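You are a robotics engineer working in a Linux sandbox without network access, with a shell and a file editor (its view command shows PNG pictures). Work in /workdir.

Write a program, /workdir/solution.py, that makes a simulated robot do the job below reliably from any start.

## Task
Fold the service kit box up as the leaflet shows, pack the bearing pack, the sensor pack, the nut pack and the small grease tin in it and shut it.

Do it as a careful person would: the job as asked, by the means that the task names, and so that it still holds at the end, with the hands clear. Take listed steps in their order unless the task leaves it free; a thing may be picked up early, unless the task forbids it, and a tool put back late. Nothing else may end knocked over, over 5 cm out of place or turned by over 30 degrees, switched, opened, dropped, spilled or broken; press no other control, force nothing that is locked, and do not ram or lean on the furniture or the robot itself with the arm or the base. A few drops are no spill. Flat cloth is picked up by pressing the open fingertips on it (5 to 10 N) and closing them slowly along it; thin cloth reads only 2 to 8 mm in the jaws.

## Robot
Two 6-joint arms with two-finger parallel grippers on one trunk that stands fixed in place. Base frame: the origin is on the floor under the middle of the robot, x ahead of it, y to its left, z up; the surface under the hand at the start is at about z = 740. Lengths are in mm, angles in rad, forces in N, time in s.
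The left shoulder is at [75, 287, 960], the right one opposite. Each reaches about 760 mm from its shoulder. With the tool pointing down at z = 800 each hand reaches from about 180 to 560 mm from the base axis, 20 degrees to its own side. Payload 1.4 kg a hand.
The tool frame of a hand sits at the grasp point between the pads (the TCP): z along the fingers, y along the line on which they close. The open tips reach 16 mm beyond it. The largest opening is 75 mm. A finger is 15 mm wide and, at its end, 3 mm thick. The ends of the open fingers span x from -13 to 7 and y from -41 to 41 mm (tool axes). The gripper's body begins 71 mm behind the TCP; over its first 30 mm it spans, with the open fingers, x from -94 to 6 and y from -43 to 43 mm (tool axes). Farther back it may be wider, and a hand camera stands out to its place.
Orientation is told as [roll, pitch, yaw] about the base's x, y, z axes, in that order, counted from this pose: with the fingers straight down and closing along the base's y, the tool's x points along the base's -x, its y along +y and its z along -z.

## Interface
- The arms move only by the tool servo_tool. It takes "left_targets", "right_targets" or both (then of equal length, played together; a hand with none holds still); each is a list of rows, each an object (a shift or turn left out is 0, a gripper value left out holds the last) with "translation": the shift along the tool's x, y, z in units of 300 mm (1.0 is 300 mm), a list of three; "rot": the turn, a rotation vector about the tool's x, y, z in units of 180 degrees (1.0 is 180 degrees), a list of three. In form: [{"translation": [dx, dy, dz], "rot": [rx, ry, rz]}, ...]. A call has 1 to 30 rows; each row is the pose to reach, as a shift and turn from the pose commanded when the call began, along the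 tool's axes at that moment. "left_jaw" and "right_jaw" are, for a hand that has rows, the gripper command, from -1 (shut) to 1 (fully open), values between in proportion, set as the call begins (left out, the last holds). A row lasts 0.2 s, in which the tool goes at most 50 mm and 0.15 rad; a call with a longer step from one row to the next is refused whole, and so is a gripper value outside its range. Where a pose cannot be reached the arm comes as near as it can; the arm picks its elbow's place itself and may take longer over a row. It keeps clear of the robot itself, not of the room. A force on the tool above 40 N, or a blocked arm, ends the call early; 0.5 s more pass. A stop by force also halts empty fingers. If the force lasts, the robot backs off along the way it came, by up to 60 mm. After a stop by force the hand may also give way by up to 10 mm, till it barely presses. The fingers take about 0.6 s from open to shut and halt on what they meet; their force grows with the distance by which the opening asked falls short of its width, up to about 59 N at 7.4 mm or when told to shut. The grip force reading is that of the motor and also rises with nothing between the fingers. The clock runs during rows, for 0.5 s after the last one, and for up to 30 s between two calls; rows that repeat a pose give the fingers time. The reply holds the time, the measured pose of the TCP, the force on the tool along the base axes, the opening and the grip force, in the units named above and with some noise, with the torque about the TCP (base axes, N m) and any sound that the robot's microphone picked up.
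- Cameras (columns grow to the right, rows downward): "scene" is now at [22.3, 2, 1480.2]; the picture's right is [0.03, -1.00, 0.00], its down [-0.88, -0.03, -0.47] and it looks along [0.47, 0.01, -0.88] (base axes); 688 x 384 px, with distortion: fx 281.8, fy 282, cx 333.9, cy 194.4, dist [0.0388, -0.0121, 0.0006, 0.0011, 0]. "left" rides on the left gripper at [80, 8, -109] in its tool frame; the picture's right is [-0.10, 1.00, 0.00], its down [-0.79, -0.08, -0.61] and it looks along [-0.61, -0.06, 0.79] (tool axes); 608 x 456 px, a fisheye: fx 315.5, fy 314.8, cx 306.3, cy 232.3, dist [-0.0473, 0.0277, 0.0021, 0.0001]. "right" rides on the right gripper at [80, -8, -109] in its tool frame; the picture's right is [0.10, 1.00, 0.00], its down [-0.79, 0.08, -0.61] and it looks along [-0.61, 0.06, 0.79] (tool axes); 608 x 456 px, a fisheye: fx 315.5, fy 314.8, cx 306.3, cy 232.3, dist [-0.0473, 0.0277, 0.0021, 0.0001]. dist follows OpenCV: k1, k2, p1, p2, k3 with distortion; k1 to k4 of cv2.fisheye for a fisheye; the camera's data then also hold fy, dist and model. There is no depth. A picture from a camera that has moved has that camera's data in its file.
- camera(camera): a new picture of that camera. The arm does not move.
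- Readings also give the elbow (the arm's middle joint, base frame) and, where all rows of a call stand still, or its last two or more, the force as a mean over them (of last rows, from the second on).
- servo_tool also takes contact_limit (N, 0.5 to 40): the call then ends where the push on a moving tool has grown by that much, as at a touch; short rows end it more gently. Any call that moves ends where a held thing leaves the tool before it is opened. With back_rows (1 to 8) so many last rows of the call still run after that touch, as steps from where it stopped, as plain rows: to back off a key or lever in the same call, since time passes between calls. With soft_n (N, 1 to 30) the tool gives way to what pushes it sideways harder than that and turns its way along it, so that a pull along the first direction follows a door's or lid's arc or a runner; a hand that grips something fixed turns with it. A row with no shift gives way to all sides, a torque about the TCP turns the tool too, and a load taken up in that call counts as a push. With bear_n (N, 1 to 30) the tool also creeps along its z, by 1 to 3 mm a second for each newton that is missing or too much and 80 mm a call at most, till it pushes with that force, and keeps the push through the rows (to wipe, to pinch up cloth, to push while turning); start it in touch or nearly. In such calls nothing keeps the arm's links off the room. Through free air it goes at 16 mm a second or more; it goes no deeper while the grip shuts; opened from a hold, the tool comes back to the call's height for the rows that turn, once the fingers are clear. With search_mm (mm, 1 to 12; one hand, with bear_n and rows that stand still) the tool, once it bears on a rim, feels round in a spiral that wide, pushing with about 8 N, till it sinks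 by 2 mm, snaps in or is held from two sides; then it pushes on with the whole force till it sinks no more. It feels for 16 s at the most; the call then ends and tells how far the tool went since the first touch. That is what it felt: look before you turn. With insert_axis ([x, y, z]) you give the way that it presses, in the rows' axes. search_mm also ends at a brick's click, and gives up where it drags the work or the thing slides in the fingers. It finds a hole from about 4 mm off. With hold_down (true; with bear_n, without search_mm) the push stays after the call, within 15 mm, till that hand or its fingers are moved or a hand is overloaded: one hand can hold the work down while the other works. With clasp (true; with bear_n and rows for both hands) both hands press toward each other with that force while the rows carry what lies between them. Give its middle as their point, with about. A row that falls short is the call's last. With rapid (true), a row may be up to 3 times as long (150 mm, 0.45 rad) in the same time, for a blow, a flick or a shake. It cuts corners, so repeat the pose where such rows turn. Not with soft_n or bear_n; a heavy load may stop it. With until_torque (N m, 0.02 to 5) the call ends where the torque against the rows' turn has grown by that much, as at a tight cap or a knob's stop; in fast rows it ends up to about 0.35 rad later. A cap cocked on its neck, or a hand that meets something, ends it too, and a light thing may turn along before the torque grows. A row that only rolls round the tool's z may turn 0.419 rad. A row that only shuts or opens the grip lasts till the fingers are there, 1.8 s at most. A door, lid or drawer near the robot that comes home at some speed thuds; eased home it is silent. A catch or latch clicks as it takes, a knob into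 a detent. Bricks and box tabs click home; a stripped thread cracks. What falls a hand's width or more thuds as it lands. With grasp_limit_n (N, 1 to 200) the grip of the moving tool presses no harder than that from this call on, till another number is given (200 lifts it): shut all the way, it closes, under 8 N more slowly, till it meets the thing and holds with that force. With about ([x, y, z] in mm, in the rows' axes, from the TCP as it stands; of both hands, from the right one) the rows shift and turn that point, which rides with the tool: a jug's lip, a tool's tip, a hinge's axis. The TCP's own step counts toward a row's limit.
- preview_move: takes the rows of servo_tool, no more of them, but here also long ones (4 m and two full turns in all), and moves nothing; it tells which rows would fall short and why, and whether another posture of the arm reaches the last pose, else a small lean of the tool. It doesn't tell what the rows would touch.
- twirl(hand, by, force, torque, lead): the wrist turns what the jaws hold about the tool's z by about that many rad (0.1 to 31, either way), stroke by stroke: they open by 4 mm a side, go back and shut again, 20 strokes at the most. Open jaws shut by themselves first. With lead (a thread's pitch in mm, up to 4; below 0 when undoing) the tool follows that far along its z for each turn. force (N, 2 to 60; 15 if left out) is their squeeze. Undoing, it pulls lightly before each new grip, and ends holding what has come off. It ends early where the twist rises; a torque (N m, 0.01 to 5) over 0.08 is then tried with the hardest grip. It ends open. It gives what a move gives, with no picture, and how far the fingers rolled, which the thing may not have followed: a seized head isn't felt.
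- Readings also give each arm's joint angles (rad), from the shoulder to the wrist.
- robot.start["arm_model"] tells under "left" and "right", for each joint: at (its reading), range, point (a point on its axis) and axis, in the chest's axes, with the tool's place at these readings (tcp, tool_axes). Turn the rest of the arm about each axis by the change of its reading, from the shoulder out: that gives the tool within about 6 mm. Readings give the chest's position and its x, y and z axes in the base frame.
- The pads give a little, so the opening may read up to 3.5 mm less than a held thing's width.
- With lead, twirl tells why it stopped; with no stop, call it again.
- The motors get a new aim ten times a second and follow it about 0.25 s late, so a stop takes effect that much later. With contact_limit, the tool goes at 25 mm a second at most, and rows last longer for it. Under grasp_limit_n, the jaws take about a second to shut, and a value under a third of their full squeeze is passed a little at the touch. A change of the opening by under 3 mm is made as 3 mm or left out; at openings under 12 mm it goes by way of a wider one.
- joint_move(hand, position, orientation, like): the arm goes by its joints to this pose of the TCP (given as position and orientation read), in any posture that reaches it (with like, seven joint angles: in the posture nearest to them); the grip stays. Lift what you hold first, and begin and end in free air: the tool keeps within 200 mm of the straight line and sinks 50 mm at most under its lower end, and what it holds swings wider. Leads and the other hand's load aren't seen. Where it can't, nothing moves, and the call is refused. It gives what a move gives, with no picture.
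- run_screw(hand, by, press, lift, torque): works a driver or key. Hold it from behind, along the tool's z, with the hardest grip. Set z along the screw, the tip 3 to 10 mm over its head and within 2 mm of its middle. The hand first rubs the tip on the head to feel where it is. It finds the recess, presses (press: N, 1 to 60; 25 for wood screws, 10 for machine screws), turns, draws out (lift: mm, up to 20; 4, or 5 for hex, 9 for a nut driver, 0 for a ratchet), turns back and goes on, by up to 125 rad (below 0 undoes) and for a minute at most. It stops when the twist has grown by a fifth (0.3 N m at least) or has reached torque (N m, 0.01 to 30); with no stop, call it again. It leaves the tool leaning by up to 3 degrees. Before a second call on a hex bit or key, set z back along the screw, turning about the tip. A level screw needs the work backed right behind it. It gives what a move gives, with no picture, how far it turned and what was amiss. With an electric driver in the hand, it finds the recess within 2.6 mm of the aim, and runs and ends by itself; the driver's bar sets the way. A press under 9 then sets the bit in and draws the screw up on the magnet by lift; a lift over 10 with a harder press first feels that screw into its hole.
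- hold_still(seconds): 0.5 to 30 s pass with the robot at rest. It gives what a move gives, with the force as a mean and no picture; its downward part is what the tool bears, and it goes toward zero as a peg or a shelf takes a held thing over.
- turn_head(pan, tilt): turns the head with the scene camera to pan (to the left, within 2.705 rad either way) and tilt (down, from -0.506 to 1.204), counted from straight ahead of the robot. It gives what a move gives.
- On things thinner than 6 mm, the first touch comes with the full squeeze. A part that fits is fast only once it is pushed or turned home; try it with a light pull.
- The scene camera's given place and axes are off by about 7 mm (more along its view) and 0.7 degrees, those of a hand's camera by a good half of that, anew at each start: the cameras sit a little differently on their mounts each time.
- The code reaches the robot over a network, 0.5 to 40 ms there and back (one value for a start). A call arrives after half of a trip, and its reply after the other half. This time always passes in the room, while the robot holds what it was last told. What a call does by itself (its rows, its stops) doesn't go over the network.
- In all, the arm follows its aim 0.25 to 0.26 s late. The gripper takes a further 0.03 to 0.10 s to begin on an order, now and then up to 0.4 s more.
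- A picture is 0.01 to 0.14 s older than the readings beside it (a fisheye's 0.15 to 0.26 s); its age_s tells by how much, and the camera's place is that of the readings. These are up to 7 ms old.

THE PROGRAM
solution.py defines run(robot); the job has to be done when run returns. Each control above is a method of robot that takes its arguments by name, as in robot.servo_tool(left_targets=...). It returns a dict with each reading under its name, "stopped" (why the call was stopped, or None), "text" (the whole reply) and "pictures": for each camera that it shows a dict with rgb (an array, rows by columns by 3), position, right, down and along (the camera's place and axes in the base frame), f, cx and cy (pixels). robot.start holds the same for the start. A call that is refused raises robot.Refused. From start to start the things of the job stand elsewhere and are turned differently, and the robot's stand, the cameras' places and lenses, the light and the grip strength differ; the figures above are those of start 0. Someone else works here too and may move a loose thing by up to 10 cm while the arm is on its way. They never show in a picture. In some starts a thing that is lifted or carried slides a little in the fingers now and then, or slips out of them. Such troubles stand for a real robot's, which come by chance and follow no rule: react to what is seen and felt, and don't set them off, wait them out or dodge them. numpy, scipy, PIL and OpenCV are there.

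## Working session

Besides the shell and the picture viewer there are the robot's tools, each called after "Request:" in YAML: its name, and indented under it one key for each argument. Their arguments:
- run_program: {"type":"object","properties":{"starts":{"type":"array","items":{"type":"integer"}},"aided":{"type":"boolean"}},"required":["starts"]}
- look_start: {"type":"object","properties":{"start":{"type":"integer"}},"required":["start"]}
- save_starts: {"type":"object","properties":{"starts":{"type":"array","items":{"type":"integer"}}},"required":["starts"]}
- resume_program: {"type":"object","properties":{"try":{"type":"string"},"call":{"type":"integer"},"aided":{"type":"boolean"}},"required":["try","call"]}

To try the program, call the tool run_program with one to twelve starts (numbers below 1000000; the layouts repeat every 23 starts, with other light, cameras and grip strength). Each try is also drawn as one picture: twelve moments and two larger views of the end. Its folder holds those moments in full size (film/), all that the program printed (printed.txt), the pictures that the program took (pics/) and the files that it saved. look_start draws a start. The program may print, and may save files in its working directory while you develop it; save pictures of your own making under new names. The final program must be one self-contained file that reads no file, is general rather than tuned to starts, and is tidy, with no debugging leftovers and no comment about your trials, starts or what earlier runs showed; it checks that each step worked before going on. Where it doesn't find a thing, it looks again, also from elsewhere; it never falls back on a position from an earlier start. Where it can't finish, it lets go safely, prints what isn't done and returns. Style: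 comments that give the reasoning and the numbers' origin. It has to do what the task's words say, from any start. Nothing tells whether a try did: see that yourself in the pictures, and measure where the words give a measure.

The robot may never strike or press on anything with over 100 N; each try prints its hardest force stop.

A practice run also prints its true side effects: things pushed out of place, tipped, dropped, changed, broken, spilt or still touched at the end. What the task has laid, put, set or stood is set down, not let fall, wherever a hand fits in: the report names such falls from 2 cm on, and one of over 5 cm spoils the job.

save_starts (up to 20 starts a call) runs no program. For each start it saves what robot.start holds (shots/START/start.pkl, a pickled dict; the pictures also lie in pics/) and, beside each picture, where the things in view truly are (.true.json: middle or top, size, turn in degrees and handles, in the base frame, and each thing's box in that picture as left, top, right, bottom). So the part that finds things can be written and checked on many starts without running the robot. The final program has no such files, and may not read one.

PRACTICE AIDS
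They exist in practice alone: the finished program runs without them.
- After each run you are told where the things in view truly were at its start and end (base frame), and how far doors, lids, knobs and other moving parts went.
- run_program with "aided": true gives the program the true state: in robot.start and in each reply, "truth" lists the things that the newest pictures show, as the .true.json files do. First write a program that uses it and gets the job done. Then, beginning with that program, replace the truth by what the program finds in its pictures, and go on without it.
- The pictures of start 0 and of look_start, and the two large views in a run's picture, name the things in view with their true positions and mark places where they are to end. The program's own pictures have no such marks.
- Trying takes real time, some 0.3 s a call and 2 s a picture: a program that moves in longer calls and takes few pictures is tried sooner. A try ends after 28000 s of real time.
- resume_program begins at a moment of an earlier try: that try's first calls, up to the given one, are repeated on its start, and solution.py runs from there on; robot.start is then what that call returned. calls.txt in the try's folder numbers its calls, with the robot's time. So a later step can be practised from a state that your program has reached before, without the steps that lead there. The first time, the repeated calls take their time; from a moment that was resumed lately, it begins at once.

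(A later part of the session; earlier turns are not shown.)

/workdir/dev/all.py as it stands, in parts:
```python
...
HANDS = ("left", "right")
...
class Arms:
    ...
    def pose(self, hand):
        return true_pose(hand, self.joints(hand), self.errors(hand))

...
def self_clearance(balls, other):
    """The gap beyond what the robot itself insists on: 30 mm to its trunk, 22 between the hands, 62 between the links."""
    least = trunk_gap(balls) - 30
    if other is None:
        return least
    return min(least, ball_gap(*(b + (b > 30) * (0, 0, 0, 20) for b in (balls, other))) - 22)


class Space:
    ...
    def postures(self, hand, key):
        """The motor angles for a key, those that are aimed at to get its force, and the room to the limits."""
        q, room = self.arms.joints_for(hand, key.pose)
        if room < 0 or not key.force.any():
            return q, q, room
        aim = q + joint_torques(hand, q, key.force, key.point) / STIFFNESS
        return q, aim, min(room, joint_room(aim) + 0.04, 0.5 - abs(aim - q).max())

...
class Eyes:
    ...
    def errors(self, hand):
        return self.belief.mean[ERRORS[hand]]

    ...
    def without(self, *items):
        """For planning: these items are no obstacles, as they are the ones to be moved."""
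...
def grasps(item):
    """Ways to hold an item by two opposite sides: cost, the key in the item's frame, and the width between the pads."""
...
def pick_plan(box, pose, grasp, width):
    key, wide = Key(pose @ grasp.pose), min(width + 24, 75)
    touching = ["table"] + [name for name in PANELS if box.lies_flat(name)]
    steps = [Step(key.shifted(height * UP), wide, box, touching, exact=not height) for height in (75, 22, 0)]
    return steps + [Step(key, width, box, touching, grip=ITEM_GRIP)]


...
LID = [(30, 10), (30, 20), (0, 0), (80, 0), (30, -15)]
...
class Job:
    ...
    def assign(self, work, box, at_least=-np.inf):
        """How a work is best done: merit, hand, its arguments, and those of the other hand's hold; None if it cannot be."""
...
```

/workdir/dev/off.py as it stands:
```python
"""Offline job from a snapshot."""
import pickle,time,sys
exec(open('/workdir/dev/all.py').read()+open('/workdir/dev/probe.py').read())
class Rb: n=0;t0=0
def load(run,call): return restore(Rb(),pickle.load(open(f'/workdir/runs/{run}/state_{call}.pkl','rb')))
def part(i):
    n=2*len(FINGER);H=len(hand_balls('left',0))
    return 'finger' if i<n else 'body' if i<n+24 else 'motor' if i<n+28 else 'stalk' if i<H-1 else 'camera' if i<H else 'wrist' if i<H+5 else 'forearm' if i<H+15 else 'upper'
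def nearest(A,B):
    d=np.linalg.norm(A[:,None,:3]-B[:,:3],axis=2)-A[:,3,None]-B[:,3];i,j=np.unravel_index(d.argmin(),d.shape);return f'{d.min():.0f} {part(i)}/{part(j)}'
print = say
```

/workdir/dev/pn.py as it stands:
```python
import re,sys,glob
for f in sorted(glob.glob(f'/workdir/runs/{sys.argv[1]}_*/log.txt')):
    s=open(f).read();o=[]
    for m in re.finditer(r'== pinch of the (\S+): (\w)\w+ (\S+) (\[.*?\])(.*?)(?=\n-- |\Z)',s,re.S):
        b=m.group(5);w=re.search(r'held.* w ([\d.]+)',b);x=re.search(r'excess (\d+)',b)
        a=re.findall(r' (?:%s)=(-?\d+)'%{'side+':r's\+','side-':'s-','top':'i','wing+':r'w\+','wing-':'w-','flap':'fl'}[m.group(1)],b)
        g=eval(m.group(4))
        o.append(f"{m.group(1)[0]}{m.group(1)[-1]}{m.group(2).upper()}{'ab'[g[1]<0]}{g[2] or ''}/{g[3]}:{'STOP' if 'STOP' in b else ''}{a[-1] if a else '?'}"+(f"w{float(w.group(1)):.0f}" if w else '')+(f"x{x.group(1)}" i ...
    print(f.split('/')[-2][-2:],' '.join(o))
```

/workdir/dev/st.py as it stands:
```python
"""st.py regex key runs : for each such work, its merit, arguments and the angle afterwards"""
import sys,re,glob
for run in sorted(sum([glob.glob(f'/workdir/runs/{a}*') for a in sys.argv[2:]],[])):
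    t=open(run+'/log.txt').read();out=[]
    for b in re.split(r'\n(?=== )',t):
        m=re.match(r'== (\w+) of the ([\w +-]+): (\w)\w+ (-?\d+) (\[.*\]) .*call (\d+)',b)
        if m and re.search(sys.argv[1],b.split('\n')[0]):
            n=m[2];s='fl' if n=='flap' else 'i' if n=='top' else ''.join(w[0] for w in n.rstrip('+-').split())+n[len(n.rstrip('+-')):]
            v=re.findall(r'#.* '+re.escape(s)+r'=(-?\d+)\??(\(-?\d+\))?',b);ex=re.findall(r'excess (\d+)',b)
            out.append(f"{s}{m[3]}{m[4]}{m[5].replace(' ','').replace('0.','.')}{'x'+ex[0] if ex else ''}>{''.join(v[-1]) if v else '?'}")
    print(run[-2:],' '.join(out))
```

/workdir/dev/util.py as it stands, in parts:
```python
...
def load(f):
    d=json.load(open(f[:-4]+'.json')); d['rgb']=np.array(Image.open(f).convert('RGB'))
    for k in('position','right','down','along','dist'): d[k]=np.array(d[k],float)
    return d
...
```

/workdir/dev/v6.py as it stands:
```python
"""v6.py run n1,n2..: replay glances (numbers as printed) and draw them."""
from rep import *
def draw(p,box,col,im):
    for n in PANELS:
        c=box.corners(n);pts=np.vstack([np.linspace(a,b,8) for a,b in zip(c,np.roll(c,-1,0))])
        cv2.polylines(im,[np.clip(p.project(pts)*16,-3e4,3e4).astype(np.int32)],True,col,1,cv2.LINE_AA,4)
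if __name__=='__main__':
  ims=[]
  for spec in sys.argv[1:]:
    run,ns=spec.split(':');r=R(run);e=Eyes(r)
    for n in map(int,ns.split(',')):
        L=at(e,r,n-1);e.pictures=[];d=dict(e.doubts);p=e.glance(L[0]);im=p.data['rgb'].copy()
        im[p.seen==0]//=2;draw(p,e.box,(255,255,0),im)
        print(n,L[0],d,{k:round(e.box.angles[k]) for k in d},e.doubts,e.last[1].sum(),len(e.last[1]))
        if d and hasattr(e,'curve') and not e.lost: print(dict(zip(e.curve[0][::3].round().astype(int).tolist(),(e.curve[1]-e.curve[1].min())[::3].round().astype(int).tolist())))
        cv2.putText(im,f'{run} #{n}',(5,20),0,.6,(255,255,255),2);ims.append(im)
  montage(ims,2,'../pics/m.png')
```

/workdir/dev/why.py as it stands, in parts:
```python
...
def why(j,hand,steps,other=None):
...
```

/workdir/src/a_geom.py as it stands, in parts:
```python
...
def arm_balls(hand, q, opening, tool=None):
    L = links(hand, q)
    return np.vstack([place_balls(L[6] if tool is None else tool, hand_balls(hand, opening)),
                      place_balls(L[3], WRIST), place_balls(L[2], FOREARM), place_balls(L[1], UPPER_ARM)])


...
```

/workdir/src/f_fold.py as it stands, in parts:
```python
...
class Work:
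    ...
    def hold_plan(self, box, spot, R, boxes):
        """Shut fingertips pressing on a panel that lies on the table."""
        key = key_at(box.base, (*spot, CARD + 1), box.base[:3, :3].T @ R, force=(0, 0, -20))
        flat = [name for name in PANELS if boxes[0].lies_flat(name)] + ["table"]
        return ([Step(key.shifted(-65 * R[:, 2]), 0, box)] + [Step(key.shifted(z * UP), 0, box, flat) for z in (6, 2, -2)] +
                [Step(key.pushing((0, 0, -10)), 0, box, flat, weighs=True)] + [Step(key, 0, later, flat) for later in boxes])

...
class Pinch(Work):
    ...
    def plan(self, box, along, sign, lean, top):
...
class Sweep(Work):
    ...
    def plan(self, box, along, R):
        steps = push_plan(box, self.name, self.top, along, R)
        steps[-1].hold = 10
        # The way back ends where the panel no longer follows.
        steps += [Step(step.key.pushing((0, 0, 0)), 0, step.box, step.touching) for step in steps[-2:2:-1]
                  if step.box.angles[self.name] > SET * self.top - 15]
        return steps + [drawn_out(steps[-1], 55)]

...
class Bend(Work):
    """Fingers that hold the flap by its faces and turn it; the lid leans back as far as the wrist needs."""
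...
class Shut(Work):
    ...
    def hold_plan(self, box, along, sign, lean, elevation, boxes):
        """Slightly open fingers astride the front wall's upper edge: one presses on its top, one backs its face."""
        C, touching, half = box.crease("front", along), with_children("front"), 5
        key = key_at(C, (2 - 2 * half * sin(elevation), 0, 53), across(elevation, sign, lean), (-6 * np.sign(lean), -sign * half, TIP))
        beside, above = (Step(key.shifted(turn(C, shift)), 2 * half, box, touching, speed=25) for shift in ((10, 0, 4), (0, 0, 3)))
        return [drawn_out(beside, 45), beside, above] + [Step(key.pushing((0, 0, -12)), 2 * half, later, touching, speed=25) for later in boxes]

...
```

```bash
cd /workdir/dev && export OMP_NUM_THREADS=1 OPENBLAS_NUM_THREADS=1; tail -4 ../runs/100_start54/glances.txt; echo; tail -4 ../runs/100_start55/glances.txt; echo; cat why.py | head -40; python3 - <<'E'
import pickle,numpy as np
for r,n in (('100_start54',924),('100_start55',839)):
    s=pickle.load(open(f'../runs/{r}/state_{n}.pkl','rb'))
    print(r,{k:(v[0][:3,3].round(),v[1]) for k,v in s['items'].items()}, {k:v.get('centre') for k,v in s['truth'].items() if 'pack' in k or 'tin' in k})
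E
```

```text
  #131 r 1876s 45/46 d[-0.7  0.1 -0.2] e[10 3 0]
  #132 r 1881s 33/33 d[-1.5  0.  -0.1] e[10 3 0]
  #133 r 1897s 89/92 d[ 1.  -0.8  0.1] e[10 3 0]
  #134 r 1908s 98/103 d[-1.7  1.2 -1.1] e[11 2 0]
  #119 r 1615s 66/98 d[-1.3 -0.1 -0.4] e[-1 8 0]
  #120 r 1618s 0/0 LOST d[0. 0. 0.] e[-1 8 0]
  #121 r 1634s 72/78 d[-0.5 -0.5  0.5] e[-1 8 0]
  #122 r 1645s 67/76 d[-1.2  0.9  0.1] e[-0 7 -0] w-=90?(90)
from off import *
def why(j,hand,steps,other=None):
    s=j.space;worst=(99,);wc=(99,)
    for i,st in enumerate(steps):
        q,aim,room=s.postures(hand,st.key)
        r=[np.minimum(q-Q_LOW,Q_HIGH-q),np.minimum(aim-Q_LOW,Q_HIGH-aim)+.04,.5-abs(aim-q)]
        k=np.unravel_index(np.argmin(r),(3,6))
        if 100*room-4<worst[0]: worst=(100*room-4,i,'qag'[k[0]]+str(k[1]+1))
        if room<0: continue
        c=s.clearance(hand,q,st.key.pose,st.opening,st.box,st.touching,other);ca=self_clearance(arm_balls(hand,aim,st.opening),other);cs=self_clearance(arm_balls(hand,q,st.opening),other)
        og=j.eyes.other_gaps(arm_balls(hand,q,st.opening,st.key.pose))
        if min(c,ca)<wc[0]: wc=(min(c,ca),i,'aim' if ca<c else 'self' if cs==c else 'other '+part(og.argmin()) if og.min()-8<=c+0.1 else 'box')
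    return f'reach {worst[0]:.0f}@{worst[1:]} clear {wc[0]:.0f}@{wc[1:]}'
def show(j,w,box=None,hands=HANDS,n=8):
    box=box or j.eyes.box
    for hand in hands:
        for c,a in sorted(w.options(j.eyes,box),key=lambda o:o[0])[:n]:
            print(hand[0],f'{c:.0f}',[round(float(x)) if np.isscalar(x) and not isinstance(x,str) else x if isinstance(x,str) else x[:,2].round(1).tolist() for x in a],why(j,hand,w.plan(box,*a)))
if __name__=='__main__':
    j=load(sys.argv[1],int(sys.argv[2]))
    print(j.eyes.belief.mean[PLACE]*(1,1,.2865),{n:(None if i.pose is None else i.pose[:2,3].round()) for n,i in j.eyes.items.items()})
    show(j,eval(sys.argv[3]),None,sys.argv[4].split(','),int(sys.argv[5]))
100_start54 {'bearing pack': (array([359.,  53., 743.]), np.True_), 'sensor pack': (array([616.,  94., 740.]), np.False_), 'nut pack': (array([363.,  -5., 743.]), np.True_), 'small grease tin': (array([444.,  11., 743.]), np.True_)} {'bearing pack': [350.0, 52.0, 752.0], 'sensor pack': [426.0, 64.0, 752.0], 'nut pack': [354.0, -6.0, 752.0], 'small grease tin': [434.0, 8.0, 752.0]}
100_start55 {'bearing pack': (array([346.,  74., 743.]), np.True_), 'sensor pack': (array([286., 229., 740.]), np.False_), 'nut pack': (array([429., 124., 743.]), np.True_), 'small grease tin': (array([420.,  61., 743.]), np.True_)} {'bearing pack': [347.0, 67.0, 752.0], 'sensor pack': [350.0, 125.0, 752.0], 'nut pack': [431.0, 114.0, 752.0], 'small grease tin': [420.0, 53.0, 752.0]}
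```

```bash
cd /workdir/dev && export OMP_NUM_THREADS=1 OPENBLAS_NUM_THREADS=1; python3 v6.py 100_start54:134 100_start55:122 100_start55:105,106 >/dev/null; sed -n 1,60p ../src/e1_picture.py; cat off.py
```

```text
# ---------------------------------------------------------------- pictures
# Colours are told apart by their hue: log(red / green) and log(blue / green), which shade leaves alone.
# Each picture is first balanced so that the table has the colour below; the hues were measured that way.

TABLE_COLOUR = np.array([90.0, 150.0, 117.0])
HUES = {"table": (-0.51, -0.25), "card": (0.15, -0.32), "bearing pack": (-0.43, 0.48), "sensor pack": (0.01, -0.02),
        "nut pack": (0.85, -0.11), "small grease tin": (0.15, -1.0)}


def sample(image, uv):
    """The image's values at these pixel positions; 0 outside it."""
    flat = np.clip(uv, -9, 9999).astype(np.float32).reshape(-1, uv.shape[-2], 2)
    return cv2.remap(image.astype(np.float32, copy=False), flat, None, cv2.INTER_LINEAR).reshape(uv.shape[:-1] + image.shape[2:])


def hue_of(rgb):
    return np.log(rgb[..., ::2] / rgb[..., 1:2])


def table_colour(rgb, earlier):
    """The table's colour in a picture, given those in the camera's earlier ones. The floor is of a deeper green."""
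    usual, pixels = np.median(earlier or [TABLE_COLOUR], 0), rgb[::3, ::3].reshape(-1, 3)
    colour = usual
    for within in (0.13 if len(earlier) > 2 else 0.2, 0.13):
        green = (np.linalg.norm(hue_of(pixels) - hue_of(colour), axis=1) < within) & (pixels[:, 1] > 70)
        if green.sum() < 400:
            return usual
        colour = np.median(pixels[green], 0)
    return colour


class Picture:
    def __init__(self, camera, data, table_colours):
        self.camera, self.data = camera, data
        self.reported = frame(data["position"], axes(data["along"], data["right"]))
        self.pose = self.reported                  # where the camera is believed to have been
        self.matrix = np.array([[data["f"], 0, data["cx"]], [0, data["fy"], data["cy"]], [0, 0, 1]])
        self.fisheye, self.dist = data["model"] == "fisheye", np.array(data["dist"], float)
        rgb = cv2.GaussianBlur(data["rgb"].astype(np.float32), (0, 0), 0.8) + 1
        table_colours.append(table_colour(rgb, table_colours))
        self.rgb = rgb * (TABLE_COLOUR / table_colours[-1]).astype(np.float32)
        self.hue, self.light = hue_of(self.rgb), self.rgb.max(2)
        # Closing the mask fills the dark flutes in the cut edges.
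        self.card = cv2.morphologyEx((self.has_hue("card", 0.18) & (self.light > 50)).astype(np.uint8), cv2.MORPH_CLOSE, np.ones((3, 3))) > 0
        # Edges, from 0 to 1: steps in red of 7 to 20 percent within a few pixels. The card's own grain stays below that.
        step = cv2.morphologyEx(np.log(self.rgb[..., 0]), cv2.MORPH_GRADIENT, np.ones((3, 3)))
        self.edges = cv2.GaussianBlur(cv2.dilate(np.clip((step - 0.07) / 0.12, 0, 1), np.ones((3, 3))), (0, 0), 1)
        # The grippers are nearly black; what lies behind them is unknown.
        dark = (self.light < 80) & ~self.card & ~(self.has_hue("table", 0.17) & (self.light > 50))
        dark = cv2.morphologyEx(dark.astype(np.uint8), cv2.MORPH_OPEN, np.ones((5, 5)))
        self.seen = 1 - cv2.dilate(dark, np.ones((7, 7)))
        # The yellow lines on the floor are warmer than card: its outline does not show against them.
        self.yellow = cv2.dilate(((self.hue[..., 0] > 0) & (self.hue[..., 1] < -0.6) & (self.light > 120)).astype(np.uint8), np.ones((7, 7)))

    def has_hue(self, name, within):
        return ((self.hue - np.float32(HUES[name])) ** 2).sum(2) < within ** 2

    def project(self, points, pose=None):
"""Offline job from a snapshot."""
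import pickle,time,sys
exec(open('/workdir/dev/all.py').read()+open('/workdir/dev/probe.py').read())
class Rb: n=0;t0=0
def load(run,call): return restore(Rb(),pickle.load(open(f'/workdir/runs/{run}/state_{call}.pkl','rb')))
def part(i):
    n=2*len(FINGER);H=len(hand_balls('left',0))
    return 'finger' if i<n else 'body' if i<n+24 else 'motor' if i<n+28 else 'stalk' if i<H-1 else 'camera' if i<H else 'wrist' if i<H+5 else 'forearm' if i<H+15 else 'upper'
def nearest(A,B):
    d=np.linalg.norm(A[:,None,:3]-B[:,:3],axis=2)-A[:,3,None]-B[:,3];i,j=np.unravel_index(d.argmin(),d.shape);return f'{d.min():.0f} {part(i)}/{part(j)}'
print = say
```

View /workdir/pics/m.png

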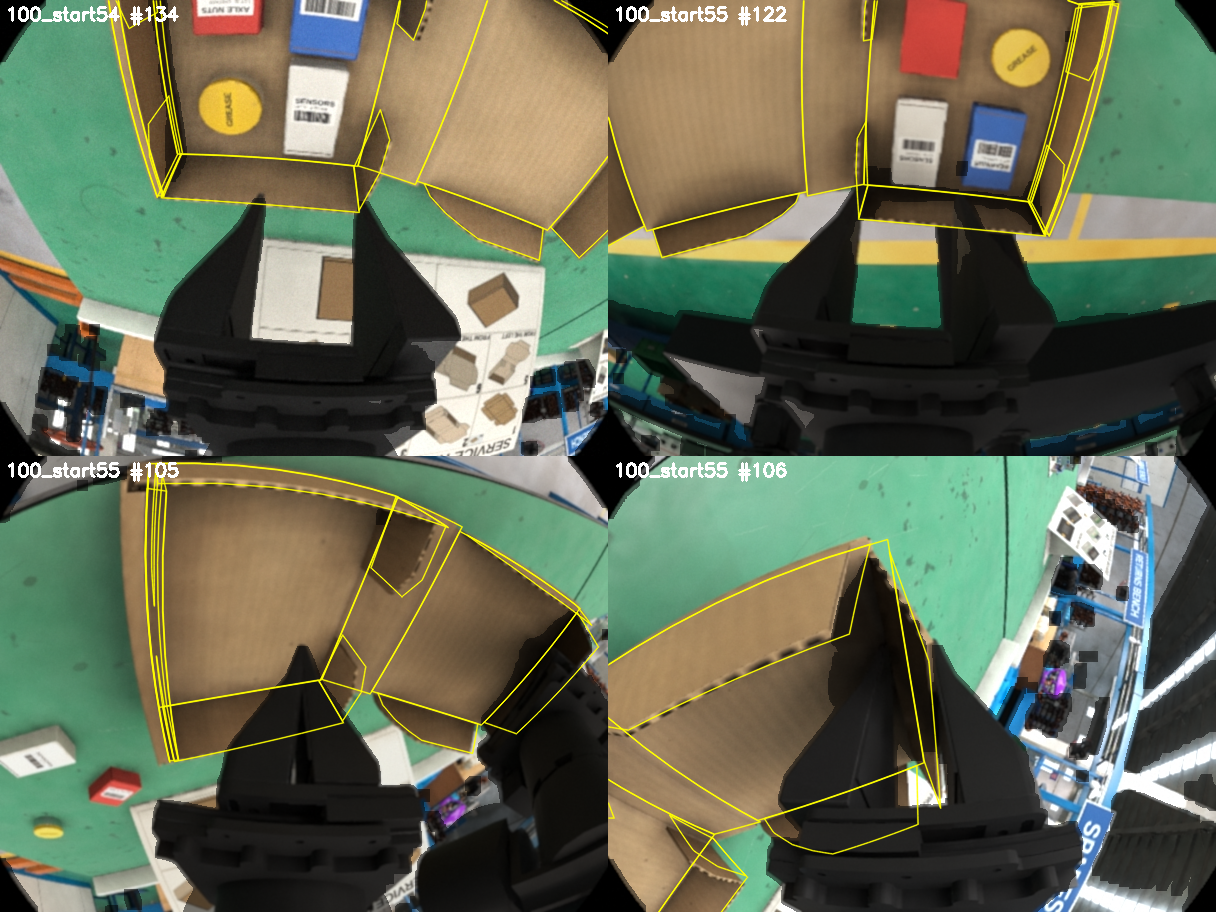

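```bash
cd /workdir; sed -n '719,745p' runs/100_start55/calls.txt | cut -c1-220; cd dev; export OMP_NUM_THREADS=1 OPENBLAS_NUM_THREADS=1; cat > _t.py <<'E'
from why import *
j=load('100_start55',719);s=j.space;w=Bend('flap',LID);box=j.eyes.box
m,hand,a,hold=j.assign(w,box);print(m,hand,a,hold[0],hold[1].T.round(2))
st=w.plan(box,*a);hs=w.hold_plan(box,*hold)
q,aim,_=s.postures('right',hs[-1].key);B=arm_balls('right',q,0);Ba=arm_balls('right',aim,0);print(q,aim)
for i,x in enumerate(st):
    q,aim,_=s.postures(hand,x.key);A=arm_balls(hand,q,x.opening);print(i,q.round(2),nearest(A,B),round(self_clearance(A,B)),nearest(A,Ba),round(self_clearance(A,Ba)))
print(j.eyes.errors('left').round(1),j.eyes.errors('right').round(1))
E
python3 _t.py; grep -n "def hand_balls" -A48 ../src/a_geom.py
```

```text
719 1434.9 s camera
720 1444.0 s servo_tool
721 1444.9 s servo_tool
722 1448.2 s servo_tool
723 1448.2 s camera
724 1449.2 s servo_tool
725 1450.2 s servo_tool
726 1451.1 s servo_tool
727 1452.0 s servo_tool
728 1454.7 s servo_tool
729 1456.8 s servo_tool
730 1459.6 s servo_tool
731 1459.6 s camera
732 1460.6 s servo_tool
733 1461.5 s servo_tool
734 1462.4 s servo_tool
735 1464.2 s servo_tool
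736 1467.1 s servo_tool
737 1470.8 s servo_tool
738 1472.5 s servo_tool
739 1473.2 s servo_tool
740 1474.0 s servo_tool
741 1475.7 s servo_tool
742 1475.7 s camera
743 1476.0 s camera
744 1480.3 s servo_tool
745 1486.7 s servo_tool
38.11484678849067 left (118, 45, 30, 1, -15) (0, 35) [[-1.   0.1 -0.2]
 [ 0.   0.9  0.5]
 [ 0.2  0.4 -0.9]]
[0.6 0.8 1.7 0.2 1.4 0.8] [0.6 0.9 1.8 0.3 1.5 0.7]
0 [-0.3  0.5  1.6  1.   0.8 -0.5] 239 finger/body 99 282 finger/wrist 99
1 [-0.2  0.5  1.8  0.8  0.8 -0.3] 200 finger/body 93 245 finger/wrist 93
2 [-0.2  0.5  1.8  0.8  0.8 -0.3] 209 finger/body 93 254 finger/wrist 93
3 [-0.1  0.4  1.9  0.7  1.1 -0.2] 202 finger/body 96 246 finger/wrist 96
4 [ 0.1  0.3  1.9  0.6  1.5 -0.1] 171 body/wrist 93 217 body/wrist 93
5 [0.3 0.3 1.9 0.6 1.9 0. ] 127 body/wrist 83 172 body/wrist 83
6 [0.5 0.5 1.9 0.7 2.2 0.2] 71 wrist/wrist 9 125 wrist/wrist 63
7 [0.6 0.7 1.8 0.8 2.6 0.4] 6 wrist/wrist -56 47 wrist/wrist -15
8 [ 0.2  0.3  1.9  0.6  1.7 -0. ] 149 body/wrist 89 196 body/wrist 89
9 [ 0.2  0.3  1.9  0.6  1.7 -0. ] 149 body/wrist 89 196 body/wrist 89
10 [0.2 0.2 1.9 0.8 1.7 0. ] 156 body/wrist 107 209 body/wrist 107
[ 0.2  0.6 -1.7  6.8  4.1  0.3  0.   0.1  0.3  1.2  1.5 -0.  15.3  0.5 -4.7  0.4 -4.1 -0.3  0.   0.8 -0.5 -1.6 -1.5 -0.1] [ 0.2 -0.6  1.2 -2.1 -1.  -0.2  0.   0.1 -0.   0.8  1.2 -0.   2.9  3.3  1.5 -1.  -2.4  0.2  1.  -0.2 -0.6 -1.2 -2.1  1.2]
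248:def hand_balls(hand, opening):
249-    """Fingers first, then the gripper's body, its motor and the camera on its stalk."""
250-    key = hand, round(opening)
251-    if key not in _hand_balls:
252-        finger = FINGER + (0, key[1] / 2, 0, 0)
253-        half, y = max(50, key[1] / 2 + 28) - 12, -8 * SIGN[hand]
254-        rest = [b for x in (-82, -57, -31, -5) for b in string((x, -half, -76), (x, half, -76), 12.5, 6)]
255-        rest += string((-44, 0, -105), (-44, 0, -180), 30, 4)
256-        rest += string((-10, y, -112), (65, y, -114), 10, 5) + [(88, y, -119, 24)]
257-        _hand_balls[key] = np.vstack([finger, finger * (1, -1, 1, 1), rest])
258-    return _hand_balls[key]
259-
260-
261-def place_balls(T, balls):
262-    return np.column_stack([apply(T, balls[:, :3]), balls[:, 3]])
263-
264-
265-def arm_balls(hand, q, opening, tool=None):
266-    L = links(hand, q)
267-    return np.vstack([place_balls(L[6] if tool is None else tool, hand_balls(hand, opening)),
268-                      place_balls(L[3], WRIST), place_balls(L[2], FOREARM), place_balls(L[1], UPPER_ARM)])
269-
270-
271-def ball_gap(A, B):
272-    a, b = A[:, :3], B[:, :3]
273-    squares = (a * a).sum(1)[:, None] + (b * b).sum(1) - 2 * a @ b.T
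274-    return (np.sqrt(np.maximum(squares, 0)) - A[:, 3, None] - B[:, 3]).min()
275-
276-
277-def trunk_gap(balls):
278-    """Gap to the plate that the arms stand on: it ends at x = 168, between z = 873 and 893."""
279-    balls = balls[:-len(UPPER_ARM)]
280-    d = np.column_stack([balls[:, 0] - 168, abs(balls[:, 2] - 883) - 10])
281-    return (np.linalg.norm(np.maximum(d, 0), axis=1) + np.minimum(d.max(1), 0) - balls[:, 3]).min()
```

```bash
cd /workdir && sed -n '/rake nut/,$p' runs/100_start53/log.txt | grep "^==\|STOP" | cut -c1-170 | head -16; grep "^-- rake" runs/100_start53/log.txt | head -1; tail -5 runs/100_start47/log.txt | cut -c1-170;  cd dev; export OMP_NUM_THREADS=1 OPENBLAS_NUM_THREADS=1; grep -n "Q_LOW\b.*=\|^FINGER\|^TIP\|^def shoulder" -A2 ../src/a_geom.py | head -24
```

```text
== rake nut pack: right -20 [[-0.36, 0.93, -0.0], [0.76, 0.3, -0.57]] [720.4 -41.8] by [ 0.1 -1.   0. ] over 15 call 694
== rake nut pack: right -5 [[-0.32, 0.95, -0.0], [0.84, 0.28, -0.47]] [724.  -77.6] by [-0.7 -0.7  0. ] over 8 call 704
== rake nut pack: right -3 [[-0.32, 0.95, -0.0], [0.84, 0.28, -0.47]] [721.6 -75.1] by [-0.7 -0.7  0. ] over 8 call 709
== rake nut pack: right -3 [[-0.32, 0.95, -0.0], [0.84, 0.28, -0.47]] [721.6 -75.3] by [-0.7 -0.7  0. ] over 8 call 714
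== rake nut pack: right -3 [[-0.32, 0.95, -0.0], [0.84, 0.28, -0.47]] [721.6 -75.1] by [-0.7 -0.7  0. ] over 8 call 719
== rake nut pack: right -3 [[-0.32, 0.95, -0.0], [0.78, 0.26, -0.57]] [721.1 -75.1] by [ 0.1 -1.   0. ] over 15 call 724
== rake nut pack: right 7 [[-0.27, 0.96, -0.0], [0.85, 0.24, -0.47]] [ 726.9 -115.1] by [-0.8 -0.6  0. ] over 15 call 734
== rake nut pack: right 9 [[-0.27, 0.96, -0.0], [0.85, 0.24, -0.47]] [ 724.7 -112.9] by [-0.8 -0.7  0. ] over 15 call 739
== rake nut pack: right 10 [[-0.27, 0.96, -0.0], [0.85, 0.24, -0.47]] [ 724.2 -113.1] by [-0.8 -0.7  0. ] over 15 call 744
== rake nut pack: right 9 [[-0.27, 0.96, -0.0], [0.85, 0.24, -0.47]] [ 724.7 -112.9] by [-0.8 -0.7  0. ] over 15 call 749
== rake nut pack: right 9 [[-0.27, 0.96, -0.0], [0.85, 0.24, -0.47]] [ 724.7 -112.9] by [-0.8 -0.7  0. ] over 15 call 754
== rake nut pack: right 9 [[-0.27, 0.96, -0.0], [0.85, 0.24, -0.47]] [ 724.4 -112.7] by [-0.8 -0.7  0. ] over 15 call 759
== rake nut pack: right 10 [[-0.27, 0.96, -0.0], [0.85, 0.24, -0.47]] [ 724.2 -113.1] by [-0.8 -0.7  0. ] over 15 call 764
== rake nut pack: right 10 [[-0.27, 0.96, -0.0], [0.85, 0.24, -0.47]] [ 724.4 -113.1] by [-0.8 -0.7  0. ] over 15 call 769
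-- rake call 694 1418s real 1593s box [403.9  -0.6  -0.8]
  #91 r 1346s 84/84 d[ 0.1  0.9 -0.1] e[-1 -0 -0] b=22?(20) fl=72?(67)
  #92 l 1346s 94/96 d[ 0.  -1.8  0.4] e[-1 0 -0] b=21(20) fl=64(67)
-- carry call 667 1346s real 1549s box [405.7  26.2   9.8]
-- carry call 667 1346s real 1556s box [405.7  26.2   9.8]
-- rake call 667 1346s real 1556s box [405.7  26.2   9.8]
117:Q_LOW = np.array([-2.583, -1.536, 0.5, -1.536, 0.035, -2.059])       # the elbow is kept from stretching
118-Q_HIGH = np.array([3.019, 2.059, 3.054, 1.536, 3.107, 2.059])
119-TOOL = np.array([[0.0, 0, 1], [0, 1, 0], [-1, 0, 0]])
120:TIP = 16.0                         # the fingertips reach this far beyond the TCP
121-
122-
123:def shoulder(hand):
124-    return np.array([60, -300 * SIGN[hand], 960.0])
125-
--
241:FINGER = finger_balls()
242-WRIST = np.array(string((0, -12, 0), (0, 12, 0), 33, 2) + string((20, 0, 30), (74, 0, 58), 31, 3))
243-FOREARM = np.array(string((0, 0, 0), (50, 0, 55), 42, 3) + string((80, 0, 60), (235, 0, 60), 33, 7))
```

```bash
cd /workdir && python3 - <<'E'
from PIL import Image
import glob
ims=[]
for r in ('100_start53','100_start47'):
    f=sorted(glob.glob(f'runs/{r}/pics/*scene.png'),key=lambda s:int(s.split('/')[-1].split('_')[0]))
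    for g in (f[1],f[-1]):
        print(g); ims.append(Image.open(g).crop((170,30,520,270)).resize((700,480),Image.LANCZOS))
m=Image.new('RGB',(1400,960))
for i,im in enumerate(ims): m.paste(im,(i%2*700,i//2*480))
m.save('pics/m.png')
E
```

```text
runs/100_start53/pics/005_scene.png
runs/100_start53/pics/824_scene.png
runs/100_start47/pics/005_scene.png
runs/100_start47/pics/605_scene.png
```

View /workdir/pics/m.png

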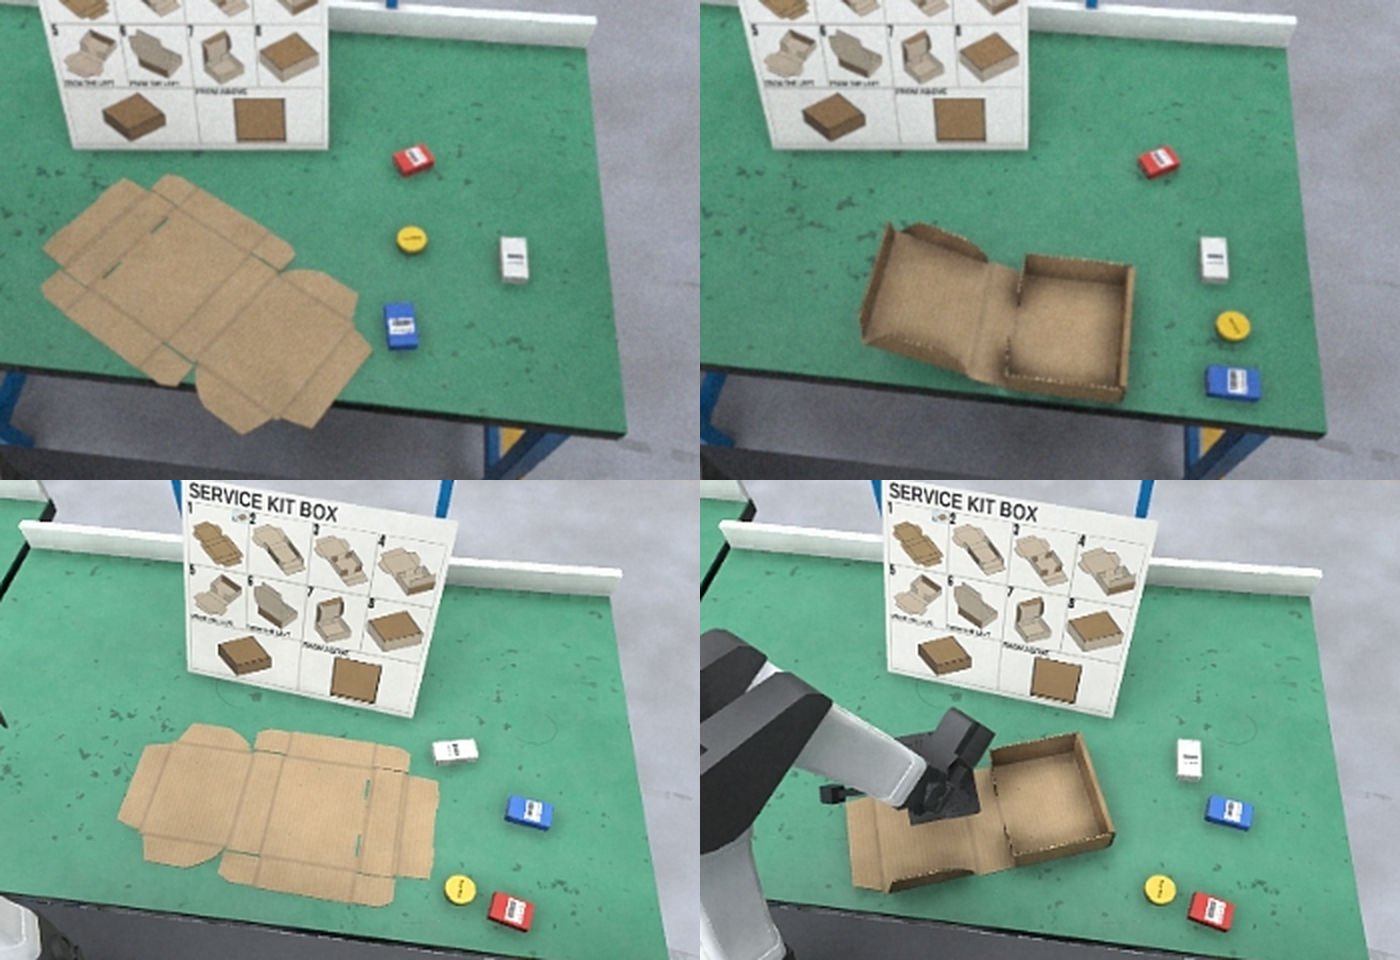

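```bash
cd /workdir && sed -n '/rake call 734/,$p' runs/100_start53/log.txt | cut -c1-120 | head -12; sed -n '734,745p' runs/100_start53/calls.txt | tr '\n' ';'; cd dev; export OMP_NUM_THREADS=1 OPENBLAS_NUM_THREADS=1; cat > _t.py <<'E'
from why import *
j=load('100_start47',667);s=j.space;e=j.eyes;it=e.items['nut pack'];pose=it.pose
print(pose[:3,3],np.degrees(np.arctan2(pose[1,0],pose[0,0])))
with e.without(it):
  for hand in HANDS:
    for c,g in grasps(it):
        if c<17 and (hand=='right' or c>4): print(hand[0],round(c),(pose@g[0].pose)[:3,0].round(1),(pose@g[0].pose)[:3,2].round(1),g[1],why(j,hand,pick_plan(e.box,pose,*g)))
E
python3 _t.py; ls ../runs/100_start53/pics | grep "^7[34].*png"
```

```text
-- rake call 734 1499s real 1663s box [403.8  -0.1  -0.8]
== rake nut pack: right 7 [[-0.27, 0.96, -0.0], [0.85, 0.24, -0.47]] [ 726.9 -115.1] by [-0.8 -0.6  0. ] over 15 call 73
-- carry call 739 1507s real 1670s box [403.8  -0.1  -0.8]
-- carry call 739 1507s real 1671s box [403.8  -0.1  -0.8]
-- rake call 739 1507s real 1671s box [403.8  -0.1  -0.8]
== rake nut pack: right 9 [[-0.27, 0.96, -0.0], [0.85, 0.24, -0.47]] [ 724.7 -112.9] by [-0.8 -0.7  0. ] over 15 call 73
-- carry call 744 1518s real 1680s box [403.9  -0.   -0.9]
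-- carry call 744 1518s real 1680s box [403.9  -0.   -0.9]
-- rake call 744 1518s real 1681s box [403.9  -0.   -0.9]
== rake nut pack: right 10 [[-0.27, 0.96, -0.0], [0.85, 0.24, -0.47]] [ 724.2 -113.1] by [-0.8 -0.7  0. ] over 15 call 7
-- carry call 749 1530s real 1690s box [403.9  -0.   -0.9]
-- carry call 749 1530s real 1690s box [403.9  -0.   -0.9]
734 1498.6 s camera;735 1500.7 s servo_tool;736 1500.7 s camera;737 1502.0 s servo_tool;738 1506.7 s servo_tool;739 1506.7 s camera;740 1512.2 s servo_tool;741 1512.2 s camera;742 1513.4 s servo_tool;743 1518.2 s servo_tool;744 1518.2 s camera;745 1523.7 s servo_tool;[ 254.4 -227.8  740. ] -13.933291836135933
l 5 [ 0.2  0.9 -0.3] [-0.1 -0.3 -1. ] 40 reach -57@(0, 'q3') clear 99@()
l 5 [0.2 0.9 0.3] [ 0.1  0.3 -1. ] 40 reach -160@(0, 'q3') clear 99@()
l 10 [ 0.2  0.8 -0.5] [-0.1 -0.5 -0.9] 40 reach 33@(0, 'q3') clear -11@(2, 'self')
l 15 [ 0.2  0.7 -0.7] [-0.2 -0.7 -0.7] 40 reach 78@(0, 'g1') clear -5@(2, 'self')
l 16 [-1.   0.2  0. ] [ 0.  0. -1.] 56 reach -96@(0, 'q3') clear 99@()
l 5 [-0.2 -0.9 -0.3] [ 0.1  0.3 -1. ] 40 reach -110@(0, 'q6') clear 99@()
l 5 [-0.2 -0.9  0.3] [-0.1 -0.3 -1. ] 40 reach -45@(2, 'q6') clear 99@()
l 10 [-0.2 -0.8 -0.5] [ 0.1  0.5 -0.9] 40 reach -171@(0, 'q6') clear 99@()
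l 15 [-0.2 -0.7 -0.7] [ 0.2  0.7 -0.7] 40 reach -225@(0, 'q6') clear 99@()
l 16 [ 1.  -0.2  0. ] [ 0.  0. -1.] 56 reach -46@(0, 'q3') clear 99@()
r 0 [0.2 1.  0. ] [ 0.  0. -1.] 40 reach 5@(0, 'q6') clear -19@(0, 'self')
r 5 [ 0.2  0.9 -0.3] [-0.1 -0.3 -1. ] 40 reach -19@(2, 'q6') clear 99@()
r 5 [0.2 0.9 0.3] [ 0.1  0.3 -1. ] 40 reach 19@(2, 'q3') clear -26@(0, 'self')
r 10 [ 0.2  0.8 -0.5] [-0.1 -0.5 -0.9] 40 reach -41@(2, 'q6') clear 99@()
r 15 [ 0.2  0.7 -0.7] [-0.2 -0.7 -0.7] 40 reach -60@(2, 'q6') clear 99@()
r 16 [-1.   0.2  0. ] [ 0.  0. -1.] 56 reach 50@(2, 'g1') clear -55@(1, 'self')
r 0 [-0.2 -1.   0. ] [ 0.  0. -1.] 40 reach 46@(2, 'q3') clear -2@(0, 'self')
r 5 [-0.2 -0.9 -0.3] [ 0.1  0.3 -1. ] 40 reach 30@(2, 'q3') clear -5@(0, 'self')
r 5 [-0.2 -0.9  0.3] [-0.1 -0.3 -1. ] 40 reach 66@(2, 'g1') clear -1@(0, 'self')
r 10 [-0.2 -0.8 -0.5] [ 0.1  0.5 -0.9] 40 reach 18@(2, 'q3') clear -10@(0, 'self')
r 15 [-0.2 -0.7 -0.7] [ 0.2  0.7 -0.7] 40 reach 15@(2, 'q3') clear -16@(0, 'self')
r 16 [ 1.  -0.2  0. ] [ 0.  0. -1.] 56 reach -35@(0, 'q6') clear 99@()
743_right.png
744_left.png
746_right.png
```

```bash
cd /workdir && python3 - <<'E'
from PIL import Image
import glob
f=[g for g in sorted(glob.glob('runs/100_start53/pics/7*_right.png'))]
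print(f)
m=Image.new('RGB',(1216,456))
for i,g in enumerate(f[-2:]): m.paste(Image.open(g),(608*i,0))
m.save('pics/m.png')
E
```

```text
['runs/100_start53/pics/718_right.png', 'runs/100_start53/pics/721_right.png', 'runs/100_start53/pics/743_right.png', 'runs/100_start53/pics/746_right.png', 'runs/100_start53/pics/754_right.png', 'runs/100_start53/pics/756_right.png', 'runs/100_start53/pics/761_right.png', 'runs/100_start53/pics/766_right.png', 'runs/100_start53/pics/771_right.png', 'runs/100_start53/pics/776_right.png', 'runs/100_start53/pics/784_right.png', 'runs/100_start53/pics/786_right.png', 'runs/100_start53/pics/791_right.png', 'runs/100_start53/pics/796_right.png']
```

View /workdir/pics/m.png

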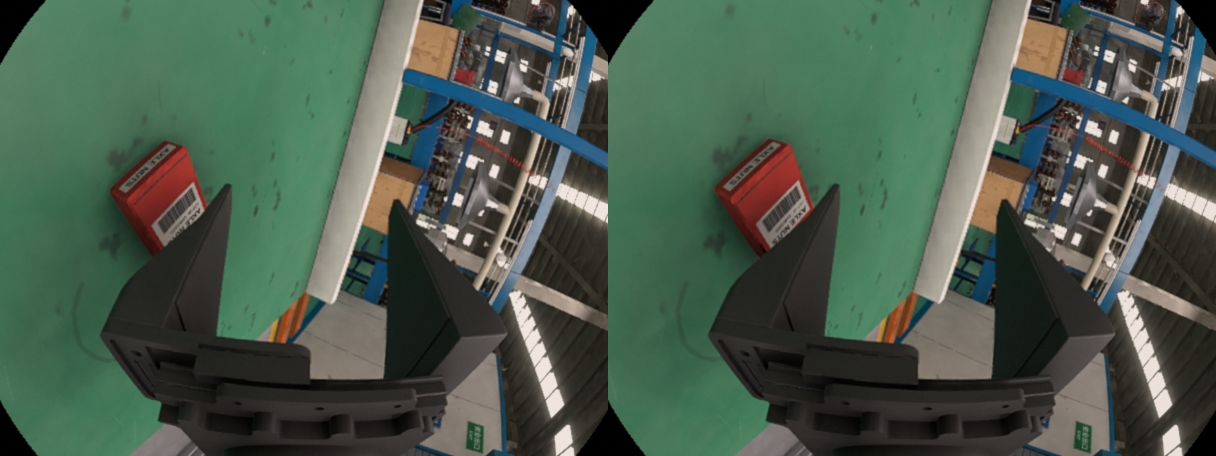

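```bash
cd /workdir && for s in 53 55 56 46; do echo "## $s"; grep -A5 "== sweep of the wing+" runs/100_start$s/log.txt | grep -v "^--" | cut -c1-150 | grep "sweep of the wing+\|held\| [ls] [0-9]*s.*w+=" | head -9; done; for s in 40 41 42; do grep -A4 "== sweep of the wing+" runs/087_start$s/log.txt | cut -c1-150 | grep "sweep of the wing+\|held\| [ls] [0-9]*s.*w+="; done
```

```text
## 53
== sweep of the wing+: left 12 [-40, [0.1, -0.2, -1.0]] (-40, 190) call 437
  #69 l 990s 76/82 d[ 0.6 -0.9 -0.2] e[4 2 0] be+=86(87) w+=36?(35) be-=83(82)
  #70 s 990s 103/103 e[5 2 0] w+=35(35)
== sweep of the wing+: left 9 [40, [0.3, 0.0, -1.0]] (0, 160) call 479
  #74 l 1072s 70/70 d[-2.1  1.1 -0.1] e[3 1 0] be+=88(87) w+=95(95) be-=81(82)
## 55
== sweep of the wing+: left 14 [-40, [0.0, 0.0, -1.0]] (-40, 160) call 448
  #76 l 1014s 77/78 d[ 3.  -0.6  0.4] e[5 4 -0] be+=86(87) w+=25(23) be-=85(87)
== sweep of the wing+: left 8 [0, [-0.0, -0.5, -0.9]] (-40, 190) call 488
  #80 l 1095s 61/61 d[ 1.7 -0.5 -0.2] e[4 5 -0] be+=86?(87) w+=69(67) be-=87(87)
== sweep of the wing+: left 17 [0, [0.0, 0.0, -1.0]] (-40, 160) call 532
  #85 l 1165s 66/68 d[ 2.7 -1.9 -0.2] e[4 5 -0] be+=88(87) w+=68(67) be-=86(87)
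== sweep of the wing+: left 18 [0, [0.0, 0.0, -1.0]] (-40, 160) call 573
  #89 l 1232s 56/57 d[ 1.4 -1.2 -0.1] e[4 6 0] be+=88(87) w+=86(85) be-=86(87)
## 56
== sweep of the wing+: left 13 [-40, [-0.0, -0.5, -0.9]] (-40, 160) call 664
  #93 l 1356s 31/33 d[-2.1 -0.  -0.3] e[3 -0 0] w+=20?(21)
  #95 l 1405s 50/52 d[1.7 0.6 0.1] e[2 -0 0] be+=86(87) w+=65(65) be-=88(88)
== sweep of the wing+: left 21 [0, [0.0, 0.0, -1.0]] (-40, 160) call 712
  #99 l 1478s 77/77 d[3.3 1.8 0.4] e[2 -1 0] be+=86(87) w+=72(71) be-=88(88)
== sweep of the wing+: left 19 [0, [0.0, 0.0, -1.0]] (-40, 160) call 755
  #103 l 1541s 72/78 d[2.7 1.2 0.4] e[2 -2 0] be+=86(87) w+=77(75) be-=88(88)
== sweep of the wing+: left 18 [-40, [0.0, 0.0, -1.0]] (-40, 160) call 795
  #107 l 1602s 76/77 d[ 1.3 -0.2 -0.1] e[2 -0 0] be+=86(87) w+=82(81) be-=86(88)
## 46
== sweep of the wing+: left 24 [40, [-0.0, -0.5, -0.9]] (40, 160) call 570
  #88 l 1229s 67/67 d[ 1.7 -2.1  0. ] e[10 0 0] be+=82(83) w+=92(92) be-=85(87)
held 1282s call 634 b=63 l=-7 be+=87 | l [ 87.7 106.9 112.4] want [ 86.2 106.4 112. ] F [ 1.2  3.9 -1.2] w 2.4 31.0
== sweep of the wing+: left 31 [0, [-0.1, -0.2, -1.0]] (-40, 160) call 627
  #91 l 1356s 74/75 d[ 0.5 -2.5 -0.1] e[-0 10 0] be+=89?(86) w+=89(90) be-=91(87)
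== sweep of the wing+: left 31 [0, [-0.1, -0.2, -1.0]] (-40, 160) call 744
  #109 l 1571s 61/65 d[-0.7 -2.  -0.3] e[-9 -6 -1] be+=88?(86) w+=87(90) be-=90(87)
== sweep of the wing+: left 12 [0, [0.1, -0.2, -1.0]] (-40, 160) call 672
  #96 l 1531s 77/86 d[ 5.  -2.   0.7] e[2 5 -0] be+=89(87) w+=84(79) be-=86(87)
== sweep of the wing+: left 21 [40, [0.0, 0.0, -1.0]] (-40, 190) call 707
  #100 l 1583s 76/80 d[ 4.3 -1.1  0.1] e[1 6 -1] be+=91?(87) w+=86(86) be-=89(87)
```

```bash
cd /workdir && python3 dev/pn.py 100 | grep -i "wing\|side" | cut -c1-130 | head -80
```

```text
(no output)
```

```bash
cd /workdir && cat dev/pn.py | head -20; python3 dev/st.py "pinch of the (wing|side)" 100 | cut -c1-110 | head -70
```

```text
import re,sys,glob
for f in sorted(glob.glob(f'/workdir/runs/{sys.argv[1]}_*/log.txt')):
    s=open(f).read();o=[]
    for m in re.finditer(r'== pinch of the (\S+): (\w)\w+ (\S+) (\[.*?\])(.*?)(?=\n-- |\Z)',s,re.S):
        b=m.group(5);w=re.search(r'held.* w ([\d.]+)',b);x=re.search(r'excess (\d+)',b)
        a=re.findall(r' (?:%s)=(-?\d+)'%{'side+':r's\+','side-':'s-','top':'i','wing+':r'w\+','wing-':'w-','flap':'fl'}[m.group(1)],b)
        g=eval(m.group(4))
        o.append(f"{m.group(1)[0]}{m.group(1)[-1]}{m.group(2).upper()}{'ab'[g[1]<0]}{g[2] or ''}/{g[3]}:{'STOP' if 'STOP' in b else ''}{a[-1] if a else '?'}"+(f"w{float(w.group(1)):.0f}" if w else '')+(f"x{x.group(1)}" if x else ''))
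    print(f.split('/')[-2][-2:],' '.join(o))
46 s-l22[-43,-1,0,33]x6>15(15) s-l19[0,-1,-15,33]x6>27(28) s+l11[43,1,-15,38]>18(19) w-l14[35,1,0,28]x5>1(1) w
47 s-l5[-43,-1,0,33]x3>17(17) s+l23[43,1,-15,38]>16(17) s+l20[43,1,-15,38]x0>31(33) w-l18[0,-1,0,33]x4>17(18) 
48 s-l11[0,-1,0,23]x6>10(9) s-l9[43,1,0,23]x5>18(17) s+l41[43,1,0,38]>20(20) w-l15[0,-1,0,28]x4>14(14) w-l10[-
49 s-l3[-43,1,0,23]x2>12(12) s-l18[43,1,0,23]x3>19(19) s+l22[43,1,-15,38]x1>20(20) w+l31[35,1,0,38]>20(21) w-l
51 s-l17[-43,-1,0,33]x7>18(17) s+l38[43,1,0,38]>20(20) w-l17[0,-1,0,28]x0>14(14) w-l20[-35,-1,0,23]x6>19(21) w
52 s+l32[0,1,0,38]>20(18) s-l27[0,-1,0,38]x0>11(11) s-l28[0,-1,0,38]>28(28) w-l25[0,-1,0,33]x2>7(7) w-l18[0,1,
53 s-l24[0,1,0,38]x2>17(20) s+l18[0,1,0,28]x2>16(14) s+l18[43,1,0,23]x2>22(20) w+l33[0,1,0,38]>21(21) w-l21[0,
54 s-l18[0,-1,0,38]x8>20(20) s+l14[43,1,-15,38]x1>13(14) s+l11[43,1,-15,38]x3>30(31) w-l18[-35,-1,0,33]x8>16(1
55 s+l13[43,-1,0,38]>10(10) s+l8[43,-1,0,38]>26(27) s-l35[0,-1,0,33]x1>3(3) s-l27[0,-1,0,38]>25(24) w+l29[0,-1
56 s-l1[43,1,0,23]>9(9) s-l13[0,1,0,23]x1>16(17) s+l24[0,1,-15,38]x0>14(17) s+l25[0,1,-15,38]>29(32) w+l30[35,
57 s+l45[0,1,0,38]>8(8) s+l43[0,1,0,38]>26(25) s-l29[-43,-1,0,38]x1>21(21) w-l17[0,-1,0,28]x2>14(14) w-l22[0,-
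59 s-l7[0,-1,0,23]x1>11(11) s-l5[0,-1,-15,23]x1>17(18) s+l22[0,1,-15,38]>20(20) w+l31[35,1,0,38]>20(20) w-l24[
```

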